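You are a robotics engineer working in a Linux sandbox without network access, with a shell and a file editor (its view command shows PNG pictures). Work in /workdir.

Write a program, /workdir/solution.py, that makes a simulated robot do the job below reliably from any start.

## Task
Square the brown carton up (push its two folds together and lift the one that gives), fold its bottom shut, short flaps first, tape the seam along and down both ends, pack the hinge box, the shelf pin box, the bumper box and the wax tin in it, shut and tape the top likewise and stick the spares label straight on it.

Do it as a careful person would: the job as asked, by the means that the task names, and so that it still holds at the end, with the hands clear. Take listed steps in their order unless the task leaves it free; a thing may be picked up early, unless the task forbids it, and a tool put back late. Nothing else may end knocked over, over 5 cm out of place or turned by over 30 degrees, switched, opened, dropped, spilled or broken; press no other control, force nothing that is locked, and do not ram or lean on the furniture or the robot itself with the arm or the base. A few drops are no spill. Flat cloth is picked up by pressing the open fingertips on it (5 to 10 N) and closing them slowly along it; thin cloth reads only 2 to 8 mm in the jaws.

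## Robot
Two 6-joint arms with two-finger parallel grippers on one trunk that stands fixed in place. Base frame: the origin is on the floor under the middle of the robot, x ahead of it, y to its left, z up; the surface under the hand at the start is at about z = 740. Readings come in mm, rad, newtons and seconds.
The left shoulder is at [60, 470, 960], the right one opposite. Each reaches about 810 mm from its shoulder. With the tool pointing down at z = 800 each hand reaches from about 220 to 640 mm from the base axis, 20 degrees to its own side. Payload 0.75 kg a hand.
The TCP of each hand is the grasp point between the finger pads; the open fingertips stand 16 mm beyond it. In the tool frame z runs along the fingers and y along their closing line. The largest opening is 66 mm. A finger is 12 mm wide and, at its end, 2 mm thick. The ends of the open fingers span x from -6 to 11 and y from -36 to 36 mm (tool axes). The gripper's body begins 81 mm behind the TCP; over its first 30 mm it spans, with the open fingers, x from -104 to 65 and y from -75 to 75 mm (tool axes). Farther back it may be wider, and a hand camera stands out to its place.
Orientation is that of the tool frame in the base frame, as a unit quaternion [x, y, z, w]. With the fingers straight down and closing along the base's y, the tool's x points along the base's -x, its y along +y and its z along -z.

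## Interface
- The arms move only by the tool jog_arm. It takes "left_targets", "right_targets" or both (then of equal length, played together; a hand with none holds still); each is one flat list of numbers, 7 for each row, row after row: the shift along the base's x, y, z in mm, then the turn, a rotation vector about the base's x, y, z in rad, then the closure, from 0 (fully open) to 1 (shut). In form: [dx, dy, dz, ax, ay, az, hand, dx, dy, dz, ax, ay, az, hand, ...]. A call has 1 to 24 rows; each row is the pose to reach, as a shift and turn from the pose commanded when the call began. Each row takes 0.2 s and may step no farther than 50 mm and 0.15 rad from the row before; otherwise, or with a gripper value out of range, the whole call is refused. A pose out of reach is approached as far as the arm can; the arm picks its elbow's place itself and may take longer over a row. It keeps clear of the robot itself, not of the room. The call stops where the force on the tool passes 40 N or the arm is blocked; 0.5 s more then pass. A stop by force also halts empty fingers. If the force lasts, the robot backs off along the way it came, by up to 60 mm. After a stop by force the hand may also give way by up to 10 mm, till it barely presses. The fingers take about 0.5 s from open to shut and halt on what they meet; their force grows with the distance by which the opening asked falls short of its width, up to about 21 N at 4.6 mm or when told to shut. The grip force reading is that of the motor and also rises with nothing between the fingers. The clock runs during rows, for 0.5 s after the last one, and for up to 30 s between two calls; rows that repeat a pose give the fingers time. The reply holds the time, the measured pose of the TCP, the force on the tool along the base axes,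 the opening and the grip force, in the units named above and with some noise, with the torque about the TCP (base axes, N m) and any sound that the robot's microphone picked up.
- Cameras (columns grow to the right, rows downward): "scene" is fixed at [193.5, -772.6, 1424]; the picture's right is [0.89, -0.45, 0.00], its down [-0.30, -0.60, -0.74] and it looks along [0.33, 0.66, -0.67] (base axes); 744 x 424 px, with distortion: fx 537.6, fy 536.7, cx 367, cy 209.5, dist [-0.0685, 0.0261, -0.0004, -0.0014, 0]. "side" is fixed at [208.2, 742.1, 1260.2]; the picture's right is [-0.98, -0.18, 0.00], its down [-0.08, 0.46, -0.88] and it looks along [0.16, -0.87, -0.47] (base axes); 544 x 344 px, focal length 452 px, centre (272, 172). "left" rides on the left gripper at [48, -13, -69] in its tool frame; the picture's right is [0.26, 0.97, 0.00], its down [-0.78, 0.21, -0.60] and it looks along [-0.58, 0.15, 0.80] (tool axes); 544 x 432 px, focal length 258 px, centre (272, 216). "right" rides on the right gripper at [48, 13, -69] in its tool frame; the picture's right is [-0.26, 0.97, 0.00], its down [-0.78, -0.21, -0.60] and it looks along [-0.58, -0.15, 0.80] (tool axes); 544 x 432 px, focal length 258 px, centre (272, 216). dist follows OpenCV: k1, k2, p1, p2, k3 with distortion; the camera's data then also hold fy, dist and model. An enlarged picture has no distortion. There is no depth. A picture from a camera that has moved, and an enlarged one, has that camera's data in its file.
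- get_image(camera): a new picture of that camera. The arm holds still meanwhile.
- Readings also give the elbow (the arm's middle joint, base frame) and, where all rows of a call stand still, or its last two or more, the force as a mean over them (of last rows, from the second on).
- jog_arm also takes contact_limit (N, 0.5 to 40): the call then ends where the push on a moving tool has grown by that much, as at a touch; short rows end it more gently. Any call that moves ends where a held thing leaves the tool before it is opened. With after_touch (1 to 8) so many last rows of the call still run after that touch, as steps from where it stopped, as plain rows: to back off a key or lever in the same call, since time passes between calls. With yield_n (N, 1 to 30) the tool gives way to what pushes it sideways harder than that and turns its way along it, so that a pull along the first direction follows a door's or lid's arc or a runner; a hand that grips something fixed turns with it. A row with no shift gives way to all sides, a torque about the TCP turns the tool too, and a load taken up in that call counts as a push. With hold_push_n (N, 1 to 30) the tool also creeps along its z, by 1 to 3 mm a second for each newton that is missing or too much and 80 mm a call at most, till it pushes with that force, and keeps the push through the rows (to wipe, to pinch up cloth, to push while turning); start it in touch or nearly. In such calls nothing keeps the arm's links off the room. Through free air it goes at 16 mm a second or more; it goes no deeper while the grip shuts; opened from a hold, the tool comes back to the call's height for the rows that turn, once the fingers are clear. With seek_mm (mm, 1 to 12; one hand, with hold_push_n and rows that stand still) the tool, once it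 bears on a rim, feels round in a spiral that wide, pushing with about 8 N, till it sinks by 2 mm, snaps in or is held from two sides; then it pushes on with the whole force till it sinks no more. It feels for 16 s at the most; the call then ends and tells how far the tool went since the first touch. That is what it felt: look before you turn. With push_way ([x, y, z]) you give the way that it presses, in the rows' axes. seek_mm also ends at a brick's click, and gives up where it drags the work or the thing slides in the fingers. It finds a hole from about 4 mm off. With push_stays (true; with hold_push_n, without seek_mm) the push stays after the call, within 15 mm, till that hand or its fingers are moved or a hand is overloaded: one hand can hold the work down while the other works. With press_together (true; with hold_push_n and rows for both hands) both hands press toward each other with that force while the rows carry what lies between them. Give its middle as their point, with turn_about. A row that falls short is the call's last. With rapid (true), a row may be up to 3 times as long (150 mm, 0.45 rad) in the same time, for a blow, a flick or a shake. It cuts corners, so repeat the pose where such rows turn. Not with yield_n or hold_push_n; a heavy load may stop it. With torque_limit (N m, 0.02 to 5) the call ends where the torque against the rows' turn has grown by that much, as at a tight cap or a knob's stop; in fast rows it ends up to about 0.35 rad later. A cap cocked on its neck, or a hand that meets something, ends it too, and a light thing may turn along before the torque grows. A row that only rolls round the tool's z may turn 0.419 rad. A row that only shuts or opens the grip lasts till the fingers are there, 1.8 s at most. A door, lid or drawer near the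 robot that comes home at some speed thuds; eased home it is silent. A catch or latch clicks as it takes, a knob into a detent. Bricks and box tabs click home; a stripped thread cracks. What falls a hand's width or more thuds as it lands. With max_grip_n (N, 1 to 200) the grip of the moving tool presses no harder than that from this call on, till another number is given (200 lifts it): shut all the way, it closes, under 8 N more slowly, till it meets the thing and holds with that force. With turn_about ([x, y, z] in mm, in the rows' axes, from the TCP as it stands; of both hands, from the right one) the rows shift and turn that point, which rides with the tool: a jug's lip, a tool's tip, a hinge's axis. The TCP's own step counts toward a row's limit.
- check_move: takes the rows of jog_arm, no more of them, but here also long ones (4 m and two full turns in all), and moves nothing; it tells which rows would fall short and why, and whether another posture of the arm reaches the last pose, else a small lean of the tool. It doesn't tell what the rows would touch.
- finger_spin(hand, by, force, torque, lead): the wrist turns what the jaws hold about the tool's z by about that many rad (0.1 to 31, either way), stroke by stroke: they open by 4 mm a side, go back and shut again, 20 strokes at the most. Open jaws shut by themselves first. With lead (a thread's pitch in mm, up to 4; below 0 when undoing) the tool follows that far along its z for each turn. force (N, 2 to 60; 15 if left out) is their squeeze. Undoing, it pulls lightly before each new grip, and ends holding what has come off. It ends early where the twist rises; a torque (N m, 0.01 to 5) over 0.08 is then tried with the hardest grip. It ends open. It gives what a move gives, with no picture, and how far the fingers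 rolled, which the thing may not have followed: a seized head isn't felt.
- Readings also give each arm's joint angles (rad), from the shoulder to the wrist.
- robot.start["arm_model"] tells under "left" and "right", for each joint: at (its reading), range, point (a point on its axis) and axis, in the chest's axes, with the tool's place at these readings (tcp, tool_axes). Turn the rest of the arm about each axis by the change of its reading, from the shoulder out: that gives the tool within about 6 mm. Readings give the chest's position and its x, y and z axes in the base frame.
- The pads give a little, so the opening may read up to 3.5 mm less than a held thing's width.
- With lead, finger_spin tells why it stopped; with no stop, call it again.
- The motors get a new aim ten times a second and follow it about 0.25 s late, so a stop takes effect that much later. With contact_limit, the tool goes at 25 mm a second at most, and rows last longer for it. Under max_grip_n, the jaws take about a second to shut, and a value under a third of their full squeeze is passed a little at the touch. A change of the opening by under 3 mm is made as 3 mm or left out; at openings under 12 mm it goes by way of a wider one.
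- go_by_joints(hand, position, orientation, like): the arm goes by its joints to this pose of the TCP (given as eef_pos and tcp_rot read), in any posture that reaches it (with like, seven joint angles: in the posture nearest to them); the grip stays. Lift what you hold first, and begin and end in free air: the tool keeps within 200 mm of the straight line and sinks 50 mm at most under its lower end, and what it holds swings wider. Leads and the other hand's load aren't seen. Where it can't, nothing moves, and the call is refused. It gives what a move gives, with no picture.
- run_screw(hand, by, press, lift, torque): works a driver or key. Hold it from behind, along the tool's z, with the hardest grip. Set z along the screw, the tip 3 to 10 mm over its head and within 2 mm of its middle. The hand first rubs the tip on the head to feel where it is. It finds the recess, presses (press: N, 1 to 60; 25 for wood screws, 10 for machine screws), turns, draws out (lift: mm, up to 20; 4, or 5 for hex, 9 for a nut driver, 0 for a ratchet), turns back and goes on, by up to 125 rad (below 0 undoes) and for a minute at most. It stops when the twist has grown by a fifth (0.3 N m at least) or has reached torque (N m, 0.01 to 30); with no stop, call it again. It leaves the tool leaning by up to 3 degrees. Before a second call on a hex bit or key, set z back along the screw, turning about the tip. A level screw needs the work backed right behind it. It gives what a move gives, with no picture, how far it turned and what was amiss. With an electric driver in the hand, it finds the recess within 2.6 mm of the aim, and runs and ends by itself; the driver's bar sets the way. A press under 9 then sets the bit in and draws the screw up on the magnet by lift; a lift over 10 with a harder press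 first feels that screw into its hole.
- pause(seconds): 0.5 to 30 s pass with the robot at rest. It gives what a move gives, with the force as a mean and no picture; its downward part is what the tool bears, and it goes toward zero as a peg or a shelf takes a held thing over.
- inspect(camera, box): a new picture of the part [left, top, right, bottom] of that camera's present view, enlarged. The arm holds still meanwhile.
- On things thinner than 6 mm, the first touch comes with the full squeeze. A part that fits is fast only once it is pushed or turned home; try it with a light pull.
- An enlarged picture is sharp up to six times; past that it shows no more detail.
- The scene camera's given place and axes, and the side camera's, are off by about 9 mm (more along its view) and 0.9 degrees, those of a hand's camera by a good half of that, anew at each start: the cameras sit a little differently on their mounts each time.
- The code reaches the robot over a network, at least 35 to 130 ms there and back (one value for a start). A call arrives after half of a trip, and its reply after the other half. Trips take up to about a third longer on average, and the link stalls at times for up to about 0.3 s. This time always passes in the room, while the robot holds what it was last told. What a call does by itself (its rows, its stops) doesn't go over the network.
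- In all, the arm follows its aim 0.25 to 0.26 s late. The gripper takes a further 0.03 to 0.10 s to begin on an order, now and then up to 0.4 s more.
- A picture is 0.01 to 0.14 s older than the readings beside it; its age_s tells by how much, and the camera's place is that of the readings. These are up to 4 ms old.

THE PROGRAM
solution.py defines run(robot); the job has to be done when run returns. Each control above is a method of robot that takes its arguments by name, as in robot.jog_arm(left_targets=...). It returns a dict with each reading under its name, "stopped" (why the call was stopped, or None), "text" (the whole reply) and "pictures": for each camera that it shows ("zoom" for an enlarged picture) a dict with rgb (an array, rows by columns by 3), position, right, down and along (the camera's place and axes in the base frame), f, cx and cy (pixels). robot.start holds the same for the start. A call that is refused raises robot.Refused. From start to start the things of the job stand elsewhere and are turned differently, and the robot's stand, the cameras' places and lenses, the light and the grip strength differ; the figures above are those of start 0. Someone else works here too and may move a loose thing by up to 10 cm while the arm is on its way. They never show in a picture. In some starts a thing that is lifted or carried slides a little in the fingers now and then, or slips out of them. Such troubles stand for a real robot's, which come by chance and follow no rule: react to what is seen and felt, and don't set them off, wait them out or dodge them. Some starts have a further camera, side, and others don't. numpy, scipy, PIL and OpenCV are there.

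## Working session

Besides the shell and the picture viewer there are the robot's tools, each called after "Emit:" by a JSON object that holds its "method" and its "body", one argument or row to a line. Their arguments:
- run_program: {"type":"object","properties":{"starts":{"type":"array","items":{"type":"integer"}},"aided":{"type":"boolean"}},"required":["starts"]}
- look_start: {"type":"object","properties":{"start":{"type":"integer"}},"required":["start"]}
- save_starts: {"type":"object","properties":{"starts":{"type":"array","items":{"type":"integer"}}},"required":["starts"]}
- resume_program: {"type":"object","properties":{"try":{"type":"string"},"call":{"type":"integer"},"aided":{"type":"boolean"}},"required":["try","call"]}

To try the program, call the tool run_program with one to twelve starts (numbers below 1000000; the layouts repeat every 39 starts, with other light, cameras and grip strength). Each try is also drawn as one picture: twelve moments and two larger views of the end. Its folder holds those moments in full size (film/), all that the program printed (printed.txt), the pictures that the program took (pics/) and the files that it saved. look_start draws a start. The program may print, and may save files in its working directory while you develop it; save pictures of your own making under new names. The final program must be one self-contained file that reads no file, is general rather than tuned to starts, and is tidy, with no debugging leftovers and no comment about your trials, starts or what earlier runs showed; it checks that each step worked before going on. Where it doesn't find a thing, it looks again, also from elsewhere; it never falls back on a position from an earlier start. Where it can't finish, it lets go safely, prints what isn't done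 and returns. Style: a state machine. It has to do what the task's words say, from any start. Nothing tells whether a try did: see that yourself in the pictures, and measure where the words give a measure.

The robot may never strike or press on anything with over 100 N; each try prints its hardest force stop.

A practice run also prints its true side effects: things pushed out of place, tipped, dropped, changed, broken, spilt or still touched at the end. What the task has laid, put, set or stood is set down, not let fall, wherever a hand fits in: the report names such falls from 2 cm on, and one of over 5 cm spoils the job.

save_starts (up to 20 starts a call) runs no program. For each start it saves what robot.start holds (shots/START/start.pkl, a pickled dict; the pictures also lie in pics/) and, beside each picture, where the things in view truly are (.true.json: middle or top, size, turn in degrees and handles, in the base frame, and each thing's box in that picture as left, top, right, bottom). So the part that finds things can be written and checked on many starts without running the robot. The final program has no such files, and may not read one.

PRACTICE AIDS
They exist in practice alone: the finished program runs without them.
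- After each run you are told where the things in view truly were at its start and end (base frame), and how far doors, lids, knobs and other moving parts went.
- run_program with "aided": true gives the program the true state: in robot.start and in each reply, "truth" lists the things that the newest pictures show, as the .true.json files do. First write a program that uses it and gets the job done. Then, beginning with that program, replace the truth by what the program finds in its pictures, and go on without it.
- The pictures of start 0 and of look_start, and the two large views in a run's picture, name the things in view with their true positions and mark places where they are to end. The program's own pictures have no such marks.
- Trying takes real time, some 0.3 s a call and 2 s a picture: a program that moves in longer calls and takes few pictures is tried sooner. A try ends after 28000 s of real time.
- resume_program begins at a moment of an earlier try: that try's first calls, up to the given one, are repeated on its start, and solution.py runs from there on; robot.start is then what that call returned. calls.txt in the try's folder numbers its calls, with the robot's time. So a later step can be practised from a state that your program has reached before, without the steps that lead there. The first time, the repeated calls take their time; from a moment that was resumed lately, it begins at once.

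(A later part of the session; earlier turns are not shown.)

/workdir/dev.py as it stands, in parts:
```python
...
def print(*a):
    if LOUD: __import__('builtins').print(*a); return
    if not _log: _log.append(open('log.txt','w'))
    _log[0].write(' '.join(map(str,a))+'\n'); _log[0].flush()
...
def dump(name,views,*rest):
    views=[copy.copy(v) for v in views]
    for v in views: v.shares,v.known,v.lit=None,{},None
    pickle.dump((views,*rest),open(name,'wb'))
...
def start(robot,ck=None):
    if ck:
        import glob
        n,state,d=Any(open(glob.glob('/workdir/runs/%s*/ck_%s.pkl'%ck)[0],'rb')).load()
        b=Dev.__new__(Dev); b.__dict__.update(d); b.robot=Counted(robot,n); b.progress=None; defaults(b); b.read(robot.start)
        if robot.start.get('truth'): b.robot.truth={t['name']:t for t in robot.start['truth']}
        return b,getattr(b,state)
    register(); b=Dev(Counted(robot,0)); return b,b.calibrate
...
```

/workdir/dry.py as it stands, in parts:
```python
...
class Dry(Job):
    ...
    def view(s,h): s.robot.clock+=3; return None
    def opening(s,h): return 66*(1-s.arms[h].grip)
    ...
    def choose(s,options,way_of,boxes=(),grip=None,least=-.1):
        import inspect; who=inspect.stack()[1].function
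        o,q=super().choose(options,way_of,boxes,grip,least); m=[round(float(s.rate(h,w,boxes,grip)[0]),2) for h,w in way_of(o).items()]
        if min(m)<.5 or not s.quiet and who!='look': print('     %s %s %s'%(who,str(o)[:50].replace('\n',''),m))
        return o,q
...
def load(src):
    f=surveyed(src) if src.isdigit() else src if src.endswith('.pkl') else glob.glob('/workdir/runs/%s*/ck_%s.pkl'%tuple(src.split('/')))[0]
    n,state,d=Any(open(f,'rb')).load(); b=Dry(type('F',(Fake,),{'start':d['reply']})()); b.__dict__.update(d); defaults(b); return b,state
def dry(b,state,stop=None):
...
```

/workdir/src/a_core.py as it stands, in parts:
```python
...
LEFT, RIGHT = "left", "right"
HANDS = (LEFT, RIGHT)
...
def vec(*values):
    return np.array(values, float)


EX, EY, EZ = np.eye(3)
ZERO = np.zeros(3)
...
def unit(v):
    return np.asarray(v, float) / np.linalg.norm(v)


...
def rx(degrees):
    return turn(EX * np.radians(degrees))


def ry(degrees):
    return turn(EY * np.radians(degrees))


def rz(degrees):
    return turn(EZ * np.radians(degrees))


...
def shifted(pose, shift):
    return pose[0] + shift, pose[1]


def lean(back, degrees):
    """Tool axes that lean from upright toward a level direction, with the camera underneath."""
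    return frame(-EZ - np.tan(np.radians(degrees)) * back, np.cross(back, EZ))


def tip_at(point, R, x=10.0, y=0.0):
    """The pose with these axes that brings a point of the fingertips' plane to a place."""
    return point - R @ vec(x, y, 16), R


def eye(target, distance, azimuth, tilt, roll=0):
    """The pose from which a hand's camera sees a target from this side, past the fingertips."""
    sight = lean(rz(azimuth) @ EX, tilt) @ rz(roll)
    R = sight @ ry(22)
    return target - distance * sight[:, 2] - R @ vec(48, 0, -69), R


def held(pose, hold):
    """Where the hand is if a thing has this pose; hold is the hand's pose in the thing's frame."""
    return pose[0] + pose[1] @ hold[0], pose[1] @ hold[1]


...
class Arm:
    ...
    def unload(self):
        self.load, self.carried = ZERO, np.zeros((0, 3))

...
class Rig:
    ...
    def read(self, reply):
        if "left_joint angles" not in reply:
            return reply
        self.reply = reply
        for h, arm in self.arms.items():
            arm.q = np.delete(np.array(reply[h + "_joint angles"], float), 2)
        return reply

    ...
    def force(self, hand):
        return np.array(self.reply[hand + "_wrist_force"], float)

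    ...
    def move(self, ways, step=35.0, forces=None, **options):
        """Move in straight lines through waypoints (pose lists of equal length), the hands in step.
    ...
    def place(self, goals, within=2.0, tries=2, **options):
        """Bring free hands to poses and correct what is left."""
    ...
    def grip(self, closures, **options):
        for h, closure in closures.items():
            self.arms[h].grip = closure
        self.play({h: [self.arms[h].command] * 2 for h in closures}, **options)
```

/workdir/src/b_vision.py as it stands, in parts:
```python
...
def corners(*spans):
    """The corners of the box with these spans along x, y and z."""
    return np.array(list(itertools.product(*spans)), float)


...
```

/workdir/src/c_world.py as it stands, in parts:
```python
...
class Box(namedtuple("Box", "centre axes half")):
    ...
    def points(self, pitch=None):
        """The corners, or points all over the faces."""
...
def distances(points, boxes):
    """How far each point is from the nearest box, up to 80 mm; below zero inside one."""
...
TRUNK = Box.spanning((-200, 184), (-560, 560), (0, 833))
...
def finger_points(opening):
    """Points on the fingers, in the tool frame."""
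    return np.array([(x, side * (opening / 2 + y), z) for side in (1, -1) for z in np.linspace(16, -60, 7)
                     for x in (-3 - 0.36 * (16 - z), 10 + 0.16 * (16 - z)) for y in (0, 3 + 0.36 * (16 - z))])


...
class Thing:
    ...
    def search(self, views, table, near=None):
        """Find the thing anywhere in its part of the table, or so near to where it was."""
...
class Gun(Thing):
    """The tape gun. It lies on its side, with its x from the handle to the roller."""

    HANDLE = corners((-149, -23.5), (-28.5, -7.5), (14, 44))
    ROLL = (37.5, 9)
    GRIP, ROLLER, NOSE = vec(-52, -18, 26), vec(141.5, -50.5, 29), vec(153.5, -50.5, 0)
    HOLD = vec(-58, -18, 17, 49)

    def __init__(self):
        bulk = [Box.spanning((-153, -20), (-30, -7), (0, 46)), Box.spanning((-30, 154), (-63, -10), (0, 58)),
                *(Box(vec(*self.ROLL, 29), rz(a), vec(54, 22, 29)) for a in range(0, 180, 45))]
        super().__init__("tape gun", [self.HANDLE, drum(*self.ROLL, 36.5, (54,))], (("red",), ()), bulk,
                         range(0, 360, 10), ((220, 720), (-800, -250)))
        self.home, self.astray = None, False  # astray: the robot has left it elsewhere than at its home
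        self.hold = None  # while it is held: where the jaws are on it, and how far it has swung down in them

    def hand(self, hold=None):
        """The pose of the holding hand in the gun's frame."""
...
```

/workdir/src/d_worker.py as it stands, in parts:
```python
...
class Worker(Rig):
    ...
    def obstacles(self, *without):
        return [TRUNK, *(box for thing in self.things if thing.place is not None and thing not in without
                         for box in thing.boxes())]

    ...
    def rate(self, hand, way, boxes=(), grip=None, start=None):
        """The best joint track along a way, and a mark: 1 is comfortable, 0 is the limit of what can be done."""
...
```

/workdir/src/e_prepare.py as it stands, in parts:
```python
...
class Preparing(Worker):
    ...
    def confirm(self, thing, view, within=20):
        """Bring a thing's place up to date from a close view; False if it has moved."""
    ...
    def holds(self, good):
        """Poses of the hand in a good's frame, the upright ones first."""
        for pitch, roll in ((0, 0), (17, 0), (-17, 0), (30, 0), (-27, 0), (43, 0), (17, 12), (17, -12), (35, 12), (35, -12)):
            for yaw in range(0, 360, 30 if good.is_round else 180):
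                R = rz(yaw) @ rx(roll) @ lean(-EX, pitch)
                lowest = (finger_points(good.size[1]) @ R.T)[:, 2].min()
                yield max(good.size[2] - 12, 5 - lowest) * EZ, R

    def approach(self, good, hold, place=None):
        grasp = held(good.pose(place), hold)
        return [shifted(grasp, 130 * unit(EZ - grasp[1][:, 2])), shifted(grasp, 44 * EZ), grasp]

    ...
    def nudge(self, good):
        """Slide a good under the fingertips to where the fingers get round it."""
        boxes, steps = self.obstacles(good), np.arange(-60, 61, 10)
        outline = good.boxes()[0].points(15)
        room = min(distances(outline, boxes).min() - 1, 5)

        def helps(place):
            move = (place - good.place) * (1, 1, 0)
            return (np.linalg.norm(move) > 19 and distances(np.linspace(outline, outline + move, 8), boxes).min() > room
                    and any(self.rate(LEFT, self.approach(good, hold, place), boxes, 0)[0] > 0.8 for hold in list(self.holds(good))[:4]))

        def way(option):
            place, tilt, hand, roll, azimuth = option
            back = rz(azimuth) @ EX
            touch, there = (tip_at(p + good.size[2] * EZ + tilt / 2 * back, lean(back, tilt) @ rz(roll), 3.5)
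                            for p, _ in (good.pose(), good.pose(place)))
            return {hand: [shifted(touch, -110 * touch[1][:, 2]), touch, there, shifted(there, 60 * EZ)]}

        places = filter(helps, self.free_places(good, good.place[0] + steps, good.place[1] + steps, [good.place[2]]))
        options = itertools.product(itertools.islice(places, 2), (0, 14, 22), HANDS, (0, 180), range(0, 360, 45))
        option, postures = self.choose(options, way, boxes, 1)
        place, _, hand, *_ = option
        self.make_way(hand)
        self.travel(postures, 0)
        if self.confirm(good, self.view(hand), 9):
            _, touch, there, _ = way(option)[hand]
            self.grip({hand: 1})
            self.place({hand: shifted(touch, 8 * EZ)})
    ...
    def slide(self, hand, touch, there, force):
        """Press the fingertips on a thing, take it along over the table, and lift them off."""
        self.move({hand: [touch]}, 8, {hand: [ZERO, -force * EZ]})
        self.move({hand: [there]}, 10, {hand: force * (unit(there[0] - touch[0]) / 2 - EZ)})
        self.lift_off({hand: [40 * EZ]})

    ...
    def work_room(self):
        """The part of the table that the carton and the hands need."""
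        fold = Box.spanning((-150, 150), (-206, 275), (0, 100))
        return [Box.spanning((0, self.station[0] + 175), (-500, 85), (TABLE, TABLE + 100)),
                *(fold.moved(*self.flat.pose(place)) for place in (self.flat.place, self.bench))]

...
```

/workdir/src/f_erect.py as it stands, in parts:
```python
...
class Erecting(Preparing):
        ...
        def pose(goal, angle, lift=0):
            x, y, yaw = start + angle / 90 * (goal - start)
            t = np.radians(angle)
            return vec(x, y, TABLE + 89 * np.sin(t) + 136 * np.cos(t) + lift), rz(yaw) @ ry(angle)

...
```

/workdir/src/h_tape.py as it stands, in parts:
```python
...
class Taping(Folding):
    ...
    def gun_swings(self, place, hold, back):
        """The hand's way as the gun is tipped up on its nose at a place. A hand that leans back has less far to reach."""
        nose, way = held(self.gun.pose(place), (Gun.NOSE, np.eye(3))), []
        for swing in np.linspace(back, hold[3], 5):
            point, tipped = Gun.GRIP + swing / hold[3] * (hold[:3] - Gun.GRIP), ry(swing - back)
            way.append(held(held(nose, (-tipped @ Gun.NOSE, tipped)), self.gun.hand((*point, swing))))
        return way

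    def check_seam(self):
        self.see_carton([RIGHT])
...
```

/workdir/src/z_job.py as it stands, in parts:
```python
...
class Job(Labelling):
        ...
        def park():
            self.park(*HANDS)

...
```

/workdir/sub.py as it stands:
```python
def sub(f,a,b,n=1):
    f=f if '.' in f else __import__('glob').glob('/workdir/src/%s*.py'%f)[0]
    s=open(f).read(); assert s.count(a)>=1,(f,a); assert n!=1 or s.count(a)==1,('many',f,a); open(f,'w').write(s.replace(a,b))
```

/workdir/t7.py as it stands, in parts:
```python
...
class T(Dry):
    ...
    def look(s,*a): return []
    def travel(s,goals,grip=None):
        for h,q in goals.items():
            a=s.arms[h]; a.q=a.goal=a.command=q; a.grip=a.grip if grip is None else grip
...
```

View /workdir/runs/119_start62/pics/000_scene.png

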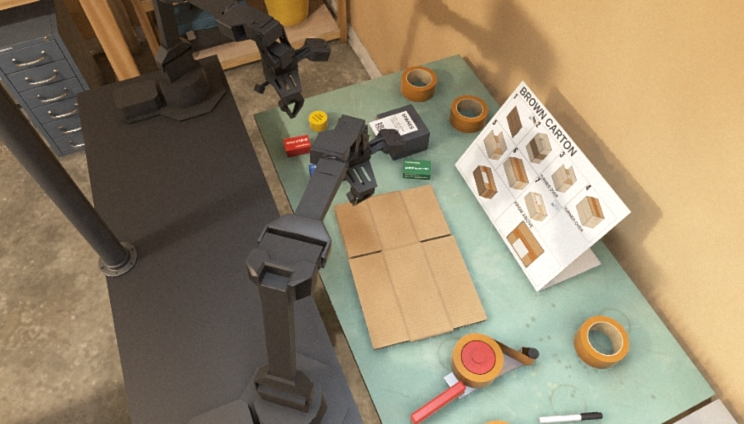

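```bash
cd /workdir; cat > t12.py <<'E'
import sys; A=sys.argv[1:]; sys.argv=['x']; exec(open('/workdir/dry.py').read())
b,st=load('119_start62/66')
g=b.goods[3]; print(g.place,b.feeder.place,b.flat.place)
boxes=b.obstacles(g,b.flat)
for hand in HANDS:
    for hold in b.holds(g):
        w=b.approach(g,hold); m0=b.rate(hand,w)[0]; m=b.rate(hand,w,boxes,0)[0]
        R=held(g.pose(),hold)[1]
        print(hand,R[:,2].round(2),R[:,0].round(2),'%.2f %.2f'%(m0,m),[round(b.rate(hand,[p])[0],2) for p in w])
print(distances(g.boxes()[0].points(15),b.work_room()[:1]).min(),distances(g.boxes()[0].points(15),b.work_room()[1:]).min(), distances(g.boxes()[0].points(15),b.feeder.boxes()).min(),distances(g.boxes()[0].points(15),b.flat.boxes()).min())
E
python3 t12.py; cat src/i_pack.py
```

```text
[582.9  27.1 152.2] [585.9 149.2  -1.9] [ 435.4 -211.4   -8.2]
left [ 0.  0. -1.] [ 0.9 -0.5  0. ] -9.00 -9.00 [-9.0, -9.0, -9.0]
left [ 0.  0. -1.] [-0.9  0.5  0. ] -9.00 -9.00 [-9.0, -9.0, -9.0]
left [-0.3  0.1 -1. ] [ 0.8 -0.5 -0.3] -9.00 -9.00 [-9.0, -9.0, -9.0]
left [ 0.3 -0.1 -1. ] [-0.8  0.5 -0.3] -9.00 -9.00 [-9.0, -9.0, -9.0]
left [ 0.3 -0.1 -1. ] [ 0.8 -0.5  0.3] -9.00 -9.00 [-9.0, -9.0, -9.0]
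left [-0.3  0.1 -1. ] [-0.8  0.5  0.3] -9.00 -9.00 [-9.0, -9.0, -9.0]
left [-0.4  0.2 -0.9] [ 0.8 -0.4 -0.5] -9.00 -9.00 [-9.0, -9.0, -9.0]
left [ 0.4 -0.2 -0.9] [-0.8  0.4 -0.5] 0.23 -1.05 [np.float64(0.98), np.float64(0.67), np.float64(0.22)]
left [ 0.4 -0.2 -0.9] [ 0.8 -0.4  0.5] -0.39 -0.39 [np.float64(0.95), np.float64(-0.39), np.float64(-0.4)]
left [-0.4  0.2 -0.9] [-0.8  0.4  0.5] -9.00 -9.00 [-9.0, -9.0, -9.0]
left [-0.6  0.3 -0.7] [ 0.7 -0.3 -0.7] -9.00 -9.00 [-9.0, -9.0, -9.0]
left [ 0.6 -0.3 -0.7] [-0.7  0.3 -0.7] 0.98 -2.29 [np.float64(0.98), np.float64(0.97), np.float64(0.97)]
left [-0.3 -0.  -0.9] [ 0.8 -0.5 -0.3] -9.00 -9.00 [-9.0, -9.0, -9.0]
left [ 0.3  0.  -0.9] [-0.8  0.5 -0.3] -9.00 -9.00 [-9.0, -9.0, -9.0]
left [-0.2  0.3 -0.9] [ 0.9 -0.4 -0.3] -9.00 -9.00 [-9.0, -9.0, -9.0]
left [ 0.2 -0.3 -0.9] [-0.9  0.4 -0.3] -9.00 -9.00 [-9.0, -9.0, -9.0]
left [-0.6  0.1 -0.8] [ 0.7 -0.5 -0.6] -9.00 -9.00 [-9.0, -9.0, -9.0]
left [ 0.6 -0.1 -0.8] [-0.7  0.5 -0.6] 0.32 -0.38 [np.float64(0.98), np.float64(0.85), np.float64(0.31)]
left [-0.4  0.4 -0.8] [ 0.8 -0.3 -0.6] -9.00 -9.00 [-9.0, -9.0, -9.0]
left [ 0.4 -0.4 -0.8] [-0.8  0.3 -0.6] 0.94 -2.37 [np.float64(0.98), np.float64(0.97), np.float64(0.94)]
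right [ 0.  0. -1.] [ 0.9 -0.5  0. ] -9.00 -9.00 [-9.0, -9.0, -9.0]
right [ 0.  0. -1.] [-0.9  0.5  0. ] -9.00 -9.00 [-9.0, -9.0, -9.0]
right [-0.3  0.1 -1. ] [ 0.8 -0.5 -0.3] -9.00 -9.00 [-9.0, -9.0, -9.0]
right [ 0.3 -0.1 -1. ] [-0.8  0.5 -0.3] -9.00 -9.00 [-9.0, -9.0, -9.0]
right [ 0.3 -0.1 -1. ] [ 0.8 -0.5  0.3] -9.00 -9.00 [-9.0, -9.0, -9.0]
right [-0.3  0.1 -1. ] [-0.8  0.5  0.3] -9.00 -9.00 [-9.0, -9.0, -9.0]
right [-0.4  0.2 -0.9] [ 0.8 -0.4 -0.5] -9.00 -9.00 [-9.0, -9.0, -9.0]
right [ 0.4 -0.2 -0.9] [-0.8  0.4 -0.5] -9.00 -9.00 [-9.0, -9.0, -9.0]
right [ 0.4 -0.2 -0.9] [ 0.8 -0.4  0.5] -9.00 -9.00 [-9.0, -9.0, -9.0]
right [-0.4  0.2 -0.9] [-0.8  0.4  0.5] -9.00 -9.00 [-9.0, -9.0, -9.0]
right [-0.6  0.3 -0.7] [ 0.7 -0.3 -0.7] -9.00 -9.00 [-9.0, -9.0, -9.0]
right [ 0.6 -0.3 -0.7] [-0.7  0.3 -0.7] -9.00 -9.00 [-9.0, -9.0, -9.0]
right [-0.3 -0.  -0.9] [ 0.8 -0.5 -0.3] -9.00 -9.00 [-9.0, -9.0, -9.0]
right [ 0.3  0.  -0.9] [-0.8  0.5 -0.3] -9.00 -9.00 [-9.0, -9.0, -9.0]
right [-0.2  0.3 -0.9] [ 0.9 -0.4 -0.3] -9.00 -9.00 [-9.0, -9.0, -9.0]
right [ 0.2 -0.3 -0.9] [-0.9  0.4 -0.3] -9.00 -9.00 [-9.0, -9.0, -9.0]
right [-0.6  0.1 -0.8] [ 0.7 -0.5 -0.6] -9.00 -9.00 [-9.0, -9.0, -9.0]
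right [ 0.6 -0.1 -0.8] [-0.7  0.5 -0.6] -9.00 -9.00 [-9.0, -9.0, -9.0]
right [-0.4  0.4 -0.8] [ 0.8 -0.3 -0.6] -9.00 -9.00 [-9.0, -9.0, -9.0]
right [ 0.4 -0.4 -0.8] [-0.8  0.3 -0.6] -9.00 -9.00 [-9.0, -9.0, -9.0]
13.51321510733328 -25.0 24.200509594189214 16.191099409161424


# --------------------------------------------------------------------- packing

class Packing(Taping):
    """The states that pack the goods. They are stacked under the seam, clear of the short flaps as these are bent in."""

    STACK = ((15, 0), (50, 40), (-23, 40), (-20, 70))  # for each good: its x in the carton, and its height over the floor

    def slot(self, good, twist):
        """A good's pose in the stack."""
        x, z = self.STACK[self.goods.index(good)]
        return held(self.carton.pose(), (vec(x, 0, z - 48.8), rz(twist)))

    def descent(self, good, hold, twist):
        """The hand's way from over the mouth down to a good's slot."""
        p, R = self.slot(good, twist)
        return [held((vec(*p[:2], TABLE + 208), R), hold), held((p, R), hold)]

    def ascent(self, good, hold, place=None):
        """The hand's way up with a good, at last leaning toward its shoulder."""
        p, R = held(good.pose(place), hold)
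        tilt = turn(0.35 * np.cross(EZ, unit((self.arms[RIGHT].shoulder - p) * (1, 1, 0))))
        return [(p, R), (p + 95 * EZ, R), (p + 220 * EZ, tilt @ R)]

    def entries(self, good):
        """The holds and twists with which the right hand finds room in the carton, and their marks."""
        found, boxes = [], self.obstacles(good)
        for hold in self.holds(good):
            twist = heading(hold[1][:, 1] * (1, -1, 1)) + 90
            if abs(hold[1][2, 1]) < 0.05:
                found += [(self.rate(RIGHT, self.descent(good, hold, t), boxes, closure(good.size[1] + 10))[0], hold, t)
                          for t in (twist, twist + 180)]
        best = max(mark for mark, *_ in found)
        return [entry for entry in found if entry[0] > max(0, min(0.6, best - 0.2))]

    def plan_packing(self, good, entries, place, *without):
        """The mark of the best way to pack a good from a place, its hold and twist, and the posture to begin in."""
        best, boxes = (-1, None, None, None), self.obstacles(good, *without)
        for _, hold, twist in entries:
            way = [*self.approach(good, hold, place), *self.ascent(good, hold, place), self.descent(good, hold, twist)[0]]
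            mark, Q = self.rate(RIGHT, way, boxes, 0)
            if mark > best[0]:
                best = mark, hold, twist, Q[0]
            if mark > 0.8:
                break
        return best

    def relay(self):
        """With the left hand, bring the next good to where the right one can take it."""
        good = self.unpacked()[0]
        entries, wall = self.entries(good), self.carton.point(0, 124, 0)[1]

        def handovers(*without):
            places, rated = self.free_places(good, np.arange(240, 440, 25), wall + vec(85, 100, 115),
                                             [good.place[2]] if good.is_round else range(0, 360, 30), without=without), []
            for place in sorted(places, key=lambda place: np.linalg.norm(place[:2] - (280, wall)) + abs(wrap(place[2], 180)) / 2):
                rated.append((self.plan_packing(good, entries, place, *without)[0], place))
                if sum(mark > 0.7 for mark, _ in rated) >= 8:
                    break
            return [place for mark, place in sorted(rated, key=lambda item: -min(item[0], 0.7)) if mark > 0.2][:20]

        if self.transfer(LEFT, good, handovers()):
            return self.pack
        if self.make_room(good, handovers(*self.unpacked()), [Box.spanning((0, 700), (-500, wall + 45), (TABLE, TABLE + 100))]):
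            return self.relay
        return self.nudge(good)

    def pack(self):
        """Set the next good on the stack."""
        good = self.unpacked()[0]
        mark, hold, twist, posture = self.plan_packing(good, self.entries(good), good.place)
        if mark < 0.05:
            return self.relay
        self.make_way(RIGHT)
        self.travel({RIGHT: posture}, 0)
        if not self.confirm(good, self.view(RIGHT)):
            return self.pack
        self.take(RIGHT, good, hold)
        self.carry([*self.ascent(good, hold, self.carrying[3])[1:], self.descent(good, hold, twist)[0]], 25)
        over, down = self.descent(good, hold, twist)
        self.place({RIGHT: over}, 3)
        self.carry([shifted(down, 10 * EZ)], 20, contact_limit=14)
        self.place({RIGHT: shifted(down, 8 * EZ)}, tries=1)
        self.carry([shifted(down, -EZ)], 4, free=False)
        p, R = self.slot(good, twist)
        good.foot = p[2]
        self.let_go((*p[:2], heading(R[:, 0])), [shifted(down, 45 * EZ), over])
        if not good.refit(self.look(p, 330, {RIGHT: itertools.product((-120, -90, -150), (15, 22))})):
            self.lost = good
            raise Failure(f"the {good.name} is not on the stack")
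        self.stow(good)
        return self.assess

    def stow(self, good):
        """Count a good as packed. From then on it goes where the carton goes."""
        self.packed.append(good)
        if not self.unpacked():
            self.things = [thing for thing in self.things if thing not in self.goods]
```

```bash
cd /workdir; cat > t12.py <<'E'
import sys; A=sys.argv[1:]; sys.argv=['x']; exec(open('/workdir/dry.py').read())
b,st=load('119_start62/66')
g=b.goods[3]
boxes=b.obstacles(g,b.flat)
res=[]
for pitch,roll,skew,x,yaw in itertools.product((-27,30,36,43,50),(0,12,-12,20,-20),(0,10,20),(0,20),(0,180)):
    R=rz(yaw+skew)@rx(roll)@lean(-EX,pitch)
    lowest=(finger_points(g.size[1])@R.T)[:,2].min()
    hold=vec(x,0,max(g.size[2]-12,5-lowest)),R
    w=b.approach(g,hold); m0=b.rate(LEFT,w)[0]
    if m0>0: res.append((round(float(b.rate(LEFT,w,boxes,0)[0]),2),round(float(m0),2),pitch,roll,skew,x,yaw,hold[0][2].round()))
for r in sorted(res,reverse=True)[:25]: print(r)
E
python3 t12.py
```

```text
(0.05, 0.05, 36, 20, 0, 0, 180, np.float64(32.0))
(0.03, 0.09, 36, 20, 10, 20, 180, np.float64(32.0))
(-0.06, 0.24, 30, 20, 0, 20, 180, np.float64(32.0))
(-0.08, 0.68, -27, 20, 20, 0, 0, np.float64(29.0))
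(-0.08, 0.65, -27, 0, 0, 20, 0, np.float64(21.0))
(-0.09, 0.94, -27, 12, 20, 20, 0, np.float64(26.0))
(-0.11, 0.95, -27, 20, 20, 20, 0, np.float64(29.0))
(-0.18, 0.98, 43, -20, 10, 0, 180, np.float64(32.0))
(-0.18, 0.59, 43, -20, 10, 20, 180, np.float64(32.0))
(-0.19, 0.58, 43, 20, 0, 0, 180, np.float64(32.0))
(-0.22, 0.29, 50, 20, 10, 0, 180, np.float64(31.0))
(-0.23, 0.49, 50, -20, 10, 20, 180, np.float64(31.0))
(-0.23, 0.19, -27, 12, 20, 0, 0, np.float64(26.0))
(-0.25, 0.97, 43, -20, 0, 0, 180, np.float64(32.0))
(-0.26, 0.98, 43, -12, 0, 0, 180, np.float64(29.0))
(-0.26, 0.77, 36, 20, 0, 20, 180, np.float64(32.0))
(-0.27, 0.46, 50, -20, 10, 0, 180, np.float64(31.0))
(-0.27, 0.28, -27, 12, 10, 0, 0, np.float64(26.0))
(-0.28, 0.97, 36, -20, 0, 20, 180, np.float64(32.0))
(-0.31, 0.95, -27, 12, 10, 20, 0, np.float64(26.0))
(-0.37, 0.04, 30, 12, 10, 20, 180, np.float64(29.0))
(-0.38, 0.59, 43, 20, 10, 20, 180, np.float64(32.0))
(-0.41, 0.41, 36, 12, 0, 0, 180, np.float64(29.0))
(-0.43, 0.14, 50, 20, 20, 20, 180, np.float64(31.0))
(-0.46, 0.05, -27, 0, 20, 20, 0, np.float64(21.0))
```

```bash
cd /workdir; cat > t12.py <<'E'
import sys; A=sys.argv[1:]; sys.argv=['x']; exec(open('/workdir/dry.py').read())
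b,st=load('119_start62/66')
g=b.goods[3]
boxes=b.obstacles(g,b.flat)
res=[]
for pitch,roll,skew,x,yaw in itertools.product((-22,-27,-33,25,30,36,43),(0,12,-12,20),(0,10,20),(0,24),(0,180)):
    R=rz(yaw+skew)@rx(roll)@lean(-EX,pitch)
    lowest=(finger_points(g.size[1])@R.T)[:,2].min()
    for deep in (0,1):
        z=max(g.size[2]-12,5-lowest)
        if deep:
            tips=(corners((-3,10),(-24,24),(16,))@R.T)[:,2]
            z=max(z,g.size[2]-8-tips.reshape(2,2).mean(0).max())
        hold=vec(x,0,z),R
        w=b.approach(g,hold); m0=b.rate(LEFT,w)[0]
        if m0>0: res.append((round(float(b.rate(LEFT,w,boxes,0)[0]),2),round(float(m0),2),pitch,roll,skew,x,yaw,round(float(z)),deep))
for r in sorted(res,reverse=True)[:25]: print(r)
E
python3 t12.py
```

```text
(0.05, 0.05, 36, 20, 0, 0, 180, 32, 1)
(0.05, 0.05, 36, 20, 0, 0, 180, 32, 0)
(-0.06, 0.95, -27, 12, 20, 24, 0, 26, 1)
(-0.06, 0.95, -27, 12, 20, 24, 0, 26, 0)
(-0.06, 0.95, -33, 20, 20, 24, 0, 28, 1)
(-0.06, 0.95, -33, 20, 20, 24, 0, 28, 0)
(-0.07, 0.9, -27, 0, 0, 24, 0, 30, 1)
(-0.08, 0.68, -27, 20, 20, 0, 0, 29, 1)
(-0.08, 0.68, -27, 20, 20, 0, 0, 29, 0)
(-0.12, 0.95, -27, 20, 20, 24, 0, 29, 1)
(-0.12, 0.95, -27, 20, 20, 24, 0, 29, 0)
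(-0.14, 0.26, 36, 20, 10, 24, 180, 32, 1)
(-0.14, 0.26, 36, 20, 10, 24, 180, 32, 0)
(-0.16, 0.11, 25, -12, 10, 0, 180, 29, 1)
(-0.16, 0.11, 25, -12, 10, 0, 180, 29, 0)
(-0.18, 0.98, 25, -12, 10, 24, 180, 29, 1)
(-0.18, 0.98, 25, -12, 10, 24, 180, 29, 0)
(-0.19, 0.58, 43, 20, 0, 0, 180, 32, 1)
(-0.19, 0.58, 43, 20, 0, 0, 180, 32, 0)
(-0.23, 0.41, 30, 20, 0, 24, 180, 32, 1)
(-0.23, 0.41, 30, 20, 0, 24, 180, 32, 0)
(-0.23, 0.19, -27, 12, 20, 0, 0, 26, 1)
(-0.23, 0.19, -27, 12, 20, 0, 0, 26, 0)
(-0.24, 0.68, 25, 0, 0, 24, 180, 24, 0)
(-0.25, 0.79, 25, 0, 0, 24, 180, 33, 1)
```

```bash
cd /workdir; cat e0.py; cat mk.sh; cat > e.py <<'E'
def run(robot):
    b,s=start(robot,('119_start62',66)); g=b.goods[3]; b.now='x'; b.watch=g.name
    for tilt,roll,mv in ((30,0,vec(-30,3,0)),(24,0,vec(-30,8,0)),(30,180,vec(-30,8,0)),(20,0,vec(-30,8,0))):
        try:
            def way(az):
                back=rz(az)@EX; p,R=g.pose()
                touch=tip_at(p+R@vec(20,0,g.size[2]),lean(back,tilt)@rz(roll),10 if roll==0 else -3)
                there=shifted(touch,mv)
                return {LEFT:[shifted(touch,-110*touch[1][:,2]),touch,there,shifted(there,60*EZ)]}
            az,post=b.choose((150,160,140,170,180),way,b.obstacles(g),1,-.5)
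            print('tilt',tilt,roll,'az',az,b.rate(LEFT,way(az)[LEFT],b.obstacles(g),1)[0])
            b.travel(post,0); b.confirm(g,b.view(LEFT))
            _,touch,there,_=way(az)[LEFT]
            b.grip({LEFT:1}); b.place({LEFT:shifted(touch,8*EZ)}); b.slide(LEFT,touch,there,6)
            b.move({LEFT:way(az)[LEFT][:1]}); b.grip({LEFT:0}); b.confirm(g,b.view(LEFT)); print(b.robot.truth[g.name]['centre'],b.robot.truth[g.name]['yaw'])
        except Failure as f: print('F',f)
E
./mk.sh
```

```text
def run(robot):
    b,s=start(robot)
    drive(b,s,most=150)
    print('END failures',dict(+b.failures))
#!/bin/bash
cat src/*.py dev.py e.py > solution.py; date +%T
19:46:30
```

Emit:
{"method": "resume_program", "body": {
  "try": "119_start62",
  "call": 66,
  "aided": true
}}

```text
start 62: the program ran to its end; ended at 198 s after 46 calls; force stops 0; side effects: none; picture: runs/120_start62/film.png
truly, at the start (base frame, mm): hinge box middle [348.0, 102.0, 760.0], turned -5.0 degrees; brown carton inside top [396.0, -125.0, 828.0], turned -98.0 degrees; shelf pin box middle [300.0, 228.0, 755.0], turned 172.0 degrees; bumper box middle [574.0, 23.0, 752.0], turned -28.0 degrees; wax tin middle [386.0, 292.0, 757.0], turned 111.0 degrees; spares label middle [555.0, 142.0, 815.0], turned -90.0 degrees; brown carton left bottom flap middle [356.0, -84.0, 749.0], turned to 0.0 degrees (shut 90.0, open 0.0); brown carton front bottom flap middle [347.0, -118.0, 742.0], turned to 0.0 degrees (shut 90.0, open 0.0); brown carton left wall middle [445.0, -96.0, 749.0], turned to 2.0 degrees (shut 90.0, open 0.0); brown carton back bottom flap middle [323.0, -286.0, 752.0], turned to 0.0 degrees (shut 90.0, open 0.0); brown carton back wall middle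 [416.0, -299.0, 752.0], turned to 178.0 degrees (shut 90.0, open 0.0); brown carton right bottom flap middle [322.0, -322.0, 745.0], turned to -0.0 degrees (shut 90.0, open 0.0); brown carton left top flap middle [534.0, -109.0, 749.0], turned to 0.0 degrees (shut 90.0, open 0.0); brown carton front top flap middle [533.0, -144.0, 742.0], turned to 0.0 degrees (shut 90.0, open 0.0); brown carton right wall middle [411.0, -334.0, 745.0], turned to 2.0 degrees (shut 90.0, open 0.0); brown carton back top flap middle [509.0, -312.0, 752.0], turned to 0.0 degrees (shut 90.0, open 0.0)
truly, at the end (base frame, mm): brown carton middle [440.0, -131.0, 742.0], turned -98.0 degrees; hinge box middle [349.0, 137.0, 760.0], turned 0.0 degrees; brown carton inside top [396.0, -125.0, 828.0], turned -98.0 degrees; shelf pin box middle [300.0, 228.0, 755.0], turned 172.0 degrees; bumper box middle [449.0, 46.0, 752.0], turned -30.0 degrees; wax tin middle [386.0, 292.0, 757.0], turned 111.0 degrees; spares label middle [555.0, 142.0, 815.0], turned -90.0 degrees; label feeder middle [581.0, 142.0, 777.0], turned -90.0 degrees; brown carton left wall middle [445.0, -96.0, 749.0], turned to 2.0 degrees (shut 90.0, open 0.0); brown carton left bottom flap middle [356.0, -84.0, 749.0], turned to 0.0 degrees (shut 90.0, open 0.0); brown carton left top flap middle [534.0, -109.0, 749.0], turned to 0.0 degrees (shut 90.0, open 0.0); brown carton front bottom flap middle [347.0, -118.0, 742.0], turned to 0.0 degrees (shut 90.0, open 0.0); brown carton front top flap middle [533.0, -144.0, 742.0], turned to 0.0 degrees (shut 90.0, open 0.0); red tape gun middle [424.0, -529.0, 769.0], turned 10.0 degrees; brown carton back wall middle [416.0, -299.0, 752.0], turned to 178.0 degrees (shut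 90.0, open 0.0); packing tape roll middle [800.0, 142.0, 764.0], turned 90.0 degrees
truly, parts that move: brown carton left bottom flap turns from 90 (shut) to 0 (open) degrees: 0 at the start, 0 to 0 on the way, 0 at the end; brown carton front bottom flap turns from 90 (shut) to 0 (open) degrees: 0 at the start, 0 to 0 on the way, 0 at the end; brown carton left wall turns from 90 (shut) to 0 (open) degrees: 2 at the start, 2 to 2 on the way, 2 at the end; brown carton back bottom flap turns from 90 (shut) to 0 (open) degrees: 0 at the start, 0 to 0 on the way, 0 at the end; brown carton back wall turns from 90 (shut) to 0 (open) degrees: 178 at the start, 178 to 178 on the way, 178 at the end; brown carton right bottom flap turns from 90 (shut) to 0 (open) degrees: -0 at the start, -0 to -0 on the way, -0 at the end; brown carton left top flap turns from 90 (shut) to 0 (open) degrees: 0 at the start, 0 to 0 on the way, 0 at the end; brown carton front top flap turns from 90 (shut) to 0 (open) degrees: 0 at the start, 0 to 0 on the way, 0 at the end
```

```bash
cd /workdir; cat runs/120_start62/log.txt; cut -c1-60,150-260 runs/120_start62/trace.txt | grep -o '^#[0-9]* x l[^ ]* [^ ]* [^ ]*\|bumpe.*' | paste -sd' ' | fold -w 220
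```

```text
tilt 30 0 az 170 0.45508942257787005
  #68 confirm True bumper [583, 28, 154] err [8.6 4.8] 2
  #77 confirm False bumper [549, 30, 153] err [8.1 4.2] 1
[541.0, 26.0, 752.0] -28.0
tilt 24 0 az 160 0.9939617421124765
  #79 confirm True bumper [549, 30, 152] err [8.1 4.2] 0
  #88 confirm False bumper [515, 35, 151] err [7.4 3.2] 0
[508.0, 32.0, 752.0] -29.0
tilt 30 180 az 150 0.9573984094747174
  #91 confirm True bumper [516, 36, 150] err [8.3 3.9] -1
  #100 confirm False bumper [487, 42, 150] err [8.2 3.5] -1
[479.0, 38.0, 752.0] -29.0
tilt 20 0 az 150 0.9627058593299352
  #103 confirm True bumper [487, 41, 150] err [7.9 2.9] -1
  #112 confirm False bumper [454, 51, 150] err [5.4 4.9] 0
[449.0, 46.0, 752.0] -30.0
#67 x l[510,45,883] e[-2,-1,3] F[-8,8,1] #69 x l[511,45,884] F[-5,7,0] o0 #70 x l[563,34,796] e[-2,-3,4] F[-10,9,0] #71 x l[567,36,792] e[2,-1,0] F[-10,10,2] #72 x l[567,36,782] e[1,0,-2] F[-6,5,5] #73 x l[535,38,782] e[
0,-1,-2] F[10,-9,3] #74 x l[534,39,812] e[-1,1,-10] F[0,-1,-4] #75 x l[512,48,882] e[1,2,3] F[7,-8,-1] #76 x l[511,49,881] F[6,-5,-2] o66 #78 x l[491,52,884] e[-1,-2,0] F[6,-7,-1] #80 x l[490,52,884] F[7,-8,-1] o0 #81 x 
l[536,39,795] e[2,0,4] F[-9,8,2] #82 x l[534,40,792] e[0,1,0] F[-9,8,2] #83 x l[535,40,782] e[1,1,-2] F[-9,8,4] #84 x l[501,46,783] e[-3,-1,-1] F[2,-1,3] #85 x l[499,47,816] e[-2,1,-7] F[0,0,-4] #86 x l[493,54,886] e[1,0
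,1] F[7,-8,-2] #87 x l[492,55,885] F[0,1,-2] o66 #89 x l[449,74,877] e[3,-1,1] F[5,-7,-2] #90 x l[447,76,877] e[1,1,2] F[6,-6,-2] #92 x l[446,75,878] F[6,-6,-2] o0 #93 x l[495,45,793] e[1,-3,5] F[-6,6,3] #94 x l[493,48,7
88] e[-1,0,0] F[1,-2,2] #95 x l[492,50,779] e[-2,2,-2] F[-3,3,8] #96 x l[463,56,780] e[-1,0,-1] F[8,-6,2] #97 x l[460,59,814] e[-3,2,-6] F[0,0,-3] #98 x l[447,76,875] e[1,0,-1] F[5,-7,-2] #99 x l[446,77,875] F[4,-4,-2] o
66 #101 x l[440,67,892] e[-1,-1,6] F[-6,6,0] #102 x l[439,67,892] e[-1,-1,5] F[-6,6,-1] #104 x l[441,66,893] F[-4,5,0] o0 #105 x l[475,48,794] e[2,-1,2] F[-6,7,3] #106 x l[473,48,792] e[0,-1,0] F[1,-1,2] #107 x l[473,51,
782] e[0,2,-1] F[-1,-1,6] #108 x l[443,59,782] e[0,2,-1] F[8,-5,3] #109 x l[440,62,814] e[-2,3,-8] F[1,-1,-3] #110 x l[441,69,887] e[1,1,1] F[0,-1,-4] #111 x l[443,69,889] F[3,-3,-3] o66
```

```bash
cd /workdir; cat > p.py <<'E'
exec(open('/workdir/sub.py').read())
sub('e_','''        boxes, steps = self.obstacles(good), np.arange(-60, 61, 10)
''','''        boxes, steps = self.obstacles(good), vec(-140, -110, -85, *range(-60, 61, 15), 85, 110)
''')
sub('e_','''            place, tilt, hand, roll, azimuth = option
            back = rz(azimuth) @ EX
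            touch, there = (tip_at(p + good.size[2] * EZ + tilt / 2 * back, lean(back, tilt) @ rz(roll), 3.5)
                            for p, _ in (good.pose(), good.pose(place)))
''','''            place, tilt, hand, roll, aside = option
            centre, axes = good.pose()
            back, inner = rz(aside) @ unit((self.arms[hand].shoulder - centre) * (1, 1, 0)), good.size / 2 - 18
            spot = axes @ np.clip(0.7 * tilt * back @ axes, -inner, inner) * (1, 1, 0) + good.size[2] * EZ
            touch, there = (tip_at(p + spot, lean(back, tilt) @ rz(roll), 3.5 + 6 * np.cos(np.radians(roll)) * (tilt > 0))
                            for p in (centre, good.pose(place)[0]))
''')
sub('e_','''(0, 14, 22), HANDS, (0, 180), range(0, 360, 45))''','''(0, 14, 22, 30, 36), HANDS, (0, 180), (0, 15, -15, 30, -30, 60, -60))''')
E
python3 p.py; time python3 dry.py 119_start62/66 crack; python3 - <<'E'
import glob,re,collections
R=collections.defaultdict(list)
for f in sorted(glob.glob('/workdir/runs/1[01]*_start*/log.txt')):
    m=re.search(r'(\d+)_start(\d+)',f); t=open(f).read()
    if '== #0 ' in t and 'END' in t: R[int(m[2])%39].append(m[1]+('+' if 'is packed, taped' in t else '-'))
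for l in range(39): print(l,R[l],end=' | ')
E
```

```text
===== 119_start62/66
   recover t=0
   assess t=6
   clear t=6
     transfer left bumper box [583.  27. 152.] -> NO 40
     transfer right bumper box [583.  27. 152.] -> NO 16
     nudge (array([442.9,  57.1, 152.2]), 30, 'left', 0, 30) [0.41]
   assess t=28
   clear t=28
     transfer left bumper box [443.  57. 152.] -> [460. 140. 180.] 40
   clear t=51
   drag t=51
0 [] | 1 ['116+'] | 2 [] | 3 ['116+'] | 4 [] | 5 ['116-', '117-'] | 6 ['116-', '117+'] | 7 ['117+'] | 8 ['116+'] | 9 ['117+'] | 10 ['116-'] | 11 ['116+'] | 12 ['116+'] | 13 ['116-'] | 14 ['117+'] | 15 ['117+'] | 16 ['117+'] | 17 ['116+'] | 18 ['117-', '119+'] | 19 ['117-'] | 20 ['117+'] | 21 ['117-'] | 22 ['119+'] | 23 ['119-'] | 24 ['119+'] | 25 ['119+'] | 26 ['119-'] | 27 ['119+'] | 28 ['119+'] | 29 ['119+'] | 30 ['116+', '117-'] | 31 ['119+'] | 32 ['119+'] | 33 ['116+'] | 34 ['119+'] | 35 [] | 36 [] | 37 [] | 38 [] | 
real	0m3.727s
user	0m3.824s
sys	0m0.072s
```

```bash
cd /workdir; cat > p.py <<'E'
exec(open('/workdir/sub.py').read())
sub('c_','''    GRIP, ROLLER, NOSE = vec(-52, -18, 26), vec(141.5, -50.5, 29), vec(153.5, -50.5, 0)
    HOLD = vec(-58, -18, 17, 49)
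''','''    ROLLER, NOSE = vec(141.5, -50.5, 29), vec(153.5, -50.5, 0)
    HOLD, HANGING = vec(-58, -18, 17, 49), vec(-139, -18, 21, 90)  # for taping, and for turning it over
    PIVOT = vec(7, 0, 11)  # the point of the tool frame about which it swings in the jaws
''')
sub('c_','''        self.hold = None  # while it is held: where the jaws are on it, and how far it has swung down in them
''','''        self.hold = None  # while it is held: where the jaws are on it, and how far it has swung down in them
        self.upturned = False
''')
sub('h_','''        nose, way = held(self.gun.pose(place), (Gun.NOSE, np.eye(3))), []
        for swing in np.linspace(back, hold[3], 5):
            point, tipped = Gun.GRIP + swing / hold[3] * (hold[:3] - Gun.GRIP), ry(swing - back)
            way.append(held(held(nose, (-tipped @ Gun.NOSE, tipped)), self.gun.hand((*point, swing))))
        return way
''','''        nose, way = held(self.gun.pose(place), (Gun.NOSE, np.eye(3))), []
        pivot = hold[:3] + self.gun.hand(hold)[1] @ Gun.PIVOT
        for swing in np.linspace(back, hold[3], 5):
            tipped = ry(np.interp(swing, (0, 50, 100), (0, 50, 70)) - back)
            way.append(held(held(held(nose, (-tipped @ Gun.NOSE, tipped)), self.gun.hand((*pivot, swing))), (-Gun.PIVOT, np.eye(3))))
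        return way
''')
E
python3 p.py; grep -n "GRIP" src/*.py dev.py dry.py; cat > e.py <<'E'
OVER=(14*EX,rz(180)); SAME=(ZERO,np.eye(3))
def tg(b,tag):
    b.view(RIGHT); t=b.robot.truth['red tape gun']; p,R=b.pose(RIGHT); c=vec(*t['centre']); h=vec(*t['handles'][0]); ax=unit(c-h)
    print('  #%d'%b.robot.n,tag,'hand',p.round(),'lean %.0f'%np.degrees(np.arccos(-R[2,2])),'gun',c,'y%.0f t%.0f'%(t['yaw'],t['tilt']),'centre in tool',((c-p)@R).round(),'handle in tool',((h-p)@R).round(),b.force(RIGHT),b.opening(RIGHT),'red tape gun' in b.robot.fresh)
def hang(b,place,over):
    gun,arm=b.gun,b.arms[RIGHT]; gun.place=place
    def way(o):
        twist,back=o
        P=[held(p,over) for p in b.gun_swings(place,Gun.HANGING,back)]
        return [(p,rz(twist)@R) for p,R in [shifted(P[0],150*EZ),shifted(P[0],50*EZ),*P,shifted(P[-1],60*EZ)]]
    o,q=b.choose(b.GUN_WAYS,lambda o:{RIGHT:way(o)},b.obstacles(gun),.1); W=way(o); print('hang',o,b.rate(RIGHT,W,b.obstacles(gun),.1)[0])
    b.travel(q,.1); tg(b,'high'); b.place({RIGHT:W[1]},1.5); b.place({RIGHT:W[2]},step=15); b.grip({RIGHT:1},max_grip_n=11); tg(b,'grip')
    arm.load=2*EZ; gun.place=None
    for w in W[3:-1]: b.move({RIGHT:[w]},18); tg(b,'swing')
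    b.grip({RIGHT:1},max_grip_n=200); arm.load=3*EZ; b.move({RIGHT:W[-1:]},18); tg(b,'up')
    p,R=gun.hand(Gun.HANGING); arm.carried=(np.vstack([box.points(35) for box in gun.bulk[1:]])-p)@R
def lay(b,place,over):
    gun,arm=b.gun,b.arms[RIGHT]
    def way(o):
        P=[held(p,over) for p in b.gun_swings(place+vec(0,0,o[0]),Gun.HANGING,o[1])][::-1]
        return {RIGHT:[shifted(P[0],70*EZ),*P]}
    o,q=b.choose(b.GUN_WAYS,way,[TRUNK]); print('lay',o); b.travel(q); tg(b,'over')
    for w in way(o)[RIGHT][1:]: b.move({RIGHT:[w]},15,free=False); tg(b,'down')
    arm.unload(); b.move({RIGHT:[arm.aim]},free=False); b.grip({RIGHT:.2}); b.move({RIGHT:[shifted(arm.aim,150*EZ)]}); tg(b,'laid'); gun.place=place
def run(robot):
    b,s=start(robot,('119_start62',66)); b.now='x'; b.park(*HANDS); b.watch='red tape gun'; gun=b.gun; home=gun.place
    hang(b,home,SAME); lay(b,home,OVER)
    V=[]
    for az,tilt in ((180,15),(180,40),(130,30),(230,30),(90,20),(-90,20)):
        with suppress(Failure): V+=b.look(gun.pose()[0],340,{RIGHT:[(az,tilt)]})
    dump('flip.pkl',V,b.robot.truth['red tape gun'],home)
    hang(b,home,OVER); lay(b,home,SAME)
E
./mk.sh
```

```text
19:52:25
```

Emit:
{"method": "resume_program", "body": {
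  "try": "119_start62",
  "call": 66,
  "aided": true
}}

```text
start 62: the program ran to its end; ended at 250 s after 88 calls; force stops 0; side effects: none; picture: runs/121_start62/film.png
truly, at the start (base frame, mm): hinge box middle [348.0, 102.0, 760.0], turned -5.0 degrees; brown carton inside top [396.0, -125.0, 828.0], turned -98.0 degrees; shelf pin box middle [300.0, 228.0, 755.0], turned 172.0 degrees; bumper box middle [574.0, 23.0, 752.0], turned -28.0 degrees; wax tin middle [386.0, 292.0, 757.0], turned 111.0 degrees; spares label middle [555.0, 142.0, 815.0], turned -90.0 degrees; brown carton left bottom flap middle [356.0, -84.0, 749.0], turned to 0.0 degrees (shut 90.0, open 0.0); brown carton front bottom flap middle [347.0, -118.0, 742.0], turned to 0.0 degrees (shut 90.0, open 0.0); brown carton left wall middle [445.0, -96.0, 749.0], turned to 2.0 degrees (shut 90.0, open 0.0); brown carton back bottom flap middle [323.0, -286.0, 752.0], turned to 0.0 degrees (shut 90.0, open 0.0); brown carton back wall middle [416.0, -299.0, 752.0], turned to 178.0 degrees (shut 90.0, open 0.0); brown carton right bottom flap middle [322.0, -322.0, 745.0], turned to -0.0 degrees (shut 90.0, open 0.0); brown carton left top flap middle [534.0, -109.0, 749.0], turned to 0.0 degrees (shut 90.0, open 0.0); brown carton front top flap middle [533.0, -144.0, 742.0], turned to 0.0 degrees (shut 90.0, open 0.0); brown carton right wall middle [411.0, -334.0, 745.0], turned to 2.0 degrees (shut 90.0, open 0.0); brown carton back top flap middle [509.0, -312.0, 752.0], turned to 0.0 degrees (shut 90.0, open 0.0)
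truly, at the end (base frame, mm): brown carton middle [440.0, -131.0, 742.0], turned -98.0 degrees; hinge box middle [349.0, 137.0, 760.0], turned 0.0 degrees; brown carton inside top [396.0, -125.0, 828.0], turned -98.0 degrees; shelf pin box middle [300.0, 228.0, 755.0], turned 172.0 degrees; bumper box middle [574.0, 23.0, 752.0], turned -28.0 degrees; wax tin middle [386.0, 292.0, 757.0], turned 111.0 degrees; spares label middle [555.0, 142.0, 815.0], turned -90.0 degrees; red tape gun middle [434.0, -535.0, 769.0], turned 12.0 degrees; packing tape roll middle [410.0, -693.0, 764.0], turned 90.0 degrees; brown carton right bottom flap middle [322.0, -322.0, 745.0], turned to -0.0 degrees (shut 90.0, open 0.0); brown carton right wall middle [411.0, -334.0, 745.0], turned to 2.0 degrees (shut 90.0, open 0.0); brown carton back bottom flap middle [323.0, -286.0, 752.0], turned to 0.0 degrees (shut 90.0, open 0.0); brown carton back wall middle [416.0, -299.0, 752.0], turned to 178.0 degrees (shut 90.0, open 0.0); marker pen middle [590.0, -697.0, 747.0], turned -20.0 degrees; brown carton back top flap middle [509.0, -312.0, 752.0], turned to 0.0 degrees (shut 90.0, open 0.0)
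truly, parts that move: brown carton left bottom flap turns from 90 (shut) to 0 (open) degrees: 0 at the start, 0 to 0 on the way, 0 at the end; brown carton front bottom flap turns from 90 (shut) to 0 (open) degrees: 0 at the start, 0 to 0 on the way, 0 at the end; brown carton left wall turns from 90 (shut) to 0 (open) degrees: 2 at the start, 2 to 2 on the way, 2 at the end; brown carton back bottom flap turns from 90 (shut) to 0 (open) degrees: 0 at the start, 0 to 0 on the way, 0 at the end; brown carton back wall turns from 90 (shut) to 0 (open) degrees: 178 at the start, 178 to 178 on the way, 178 at the end; brown carton right bottom flap turns from 90 (shut) to 0 (open) degrees: -0 at the start, -0 to -0 on the way, -0 at the end; brown carton left top flap turns from 90 (shut) to 0 (open) degrees: 0 at the start, 0 to 0 on the way, 0 at the end; brown carton front top flap turns from 90 (shut) to 0 (open) degrees: 0 at the start, 0 to 0 on the way, 0 at the end
```

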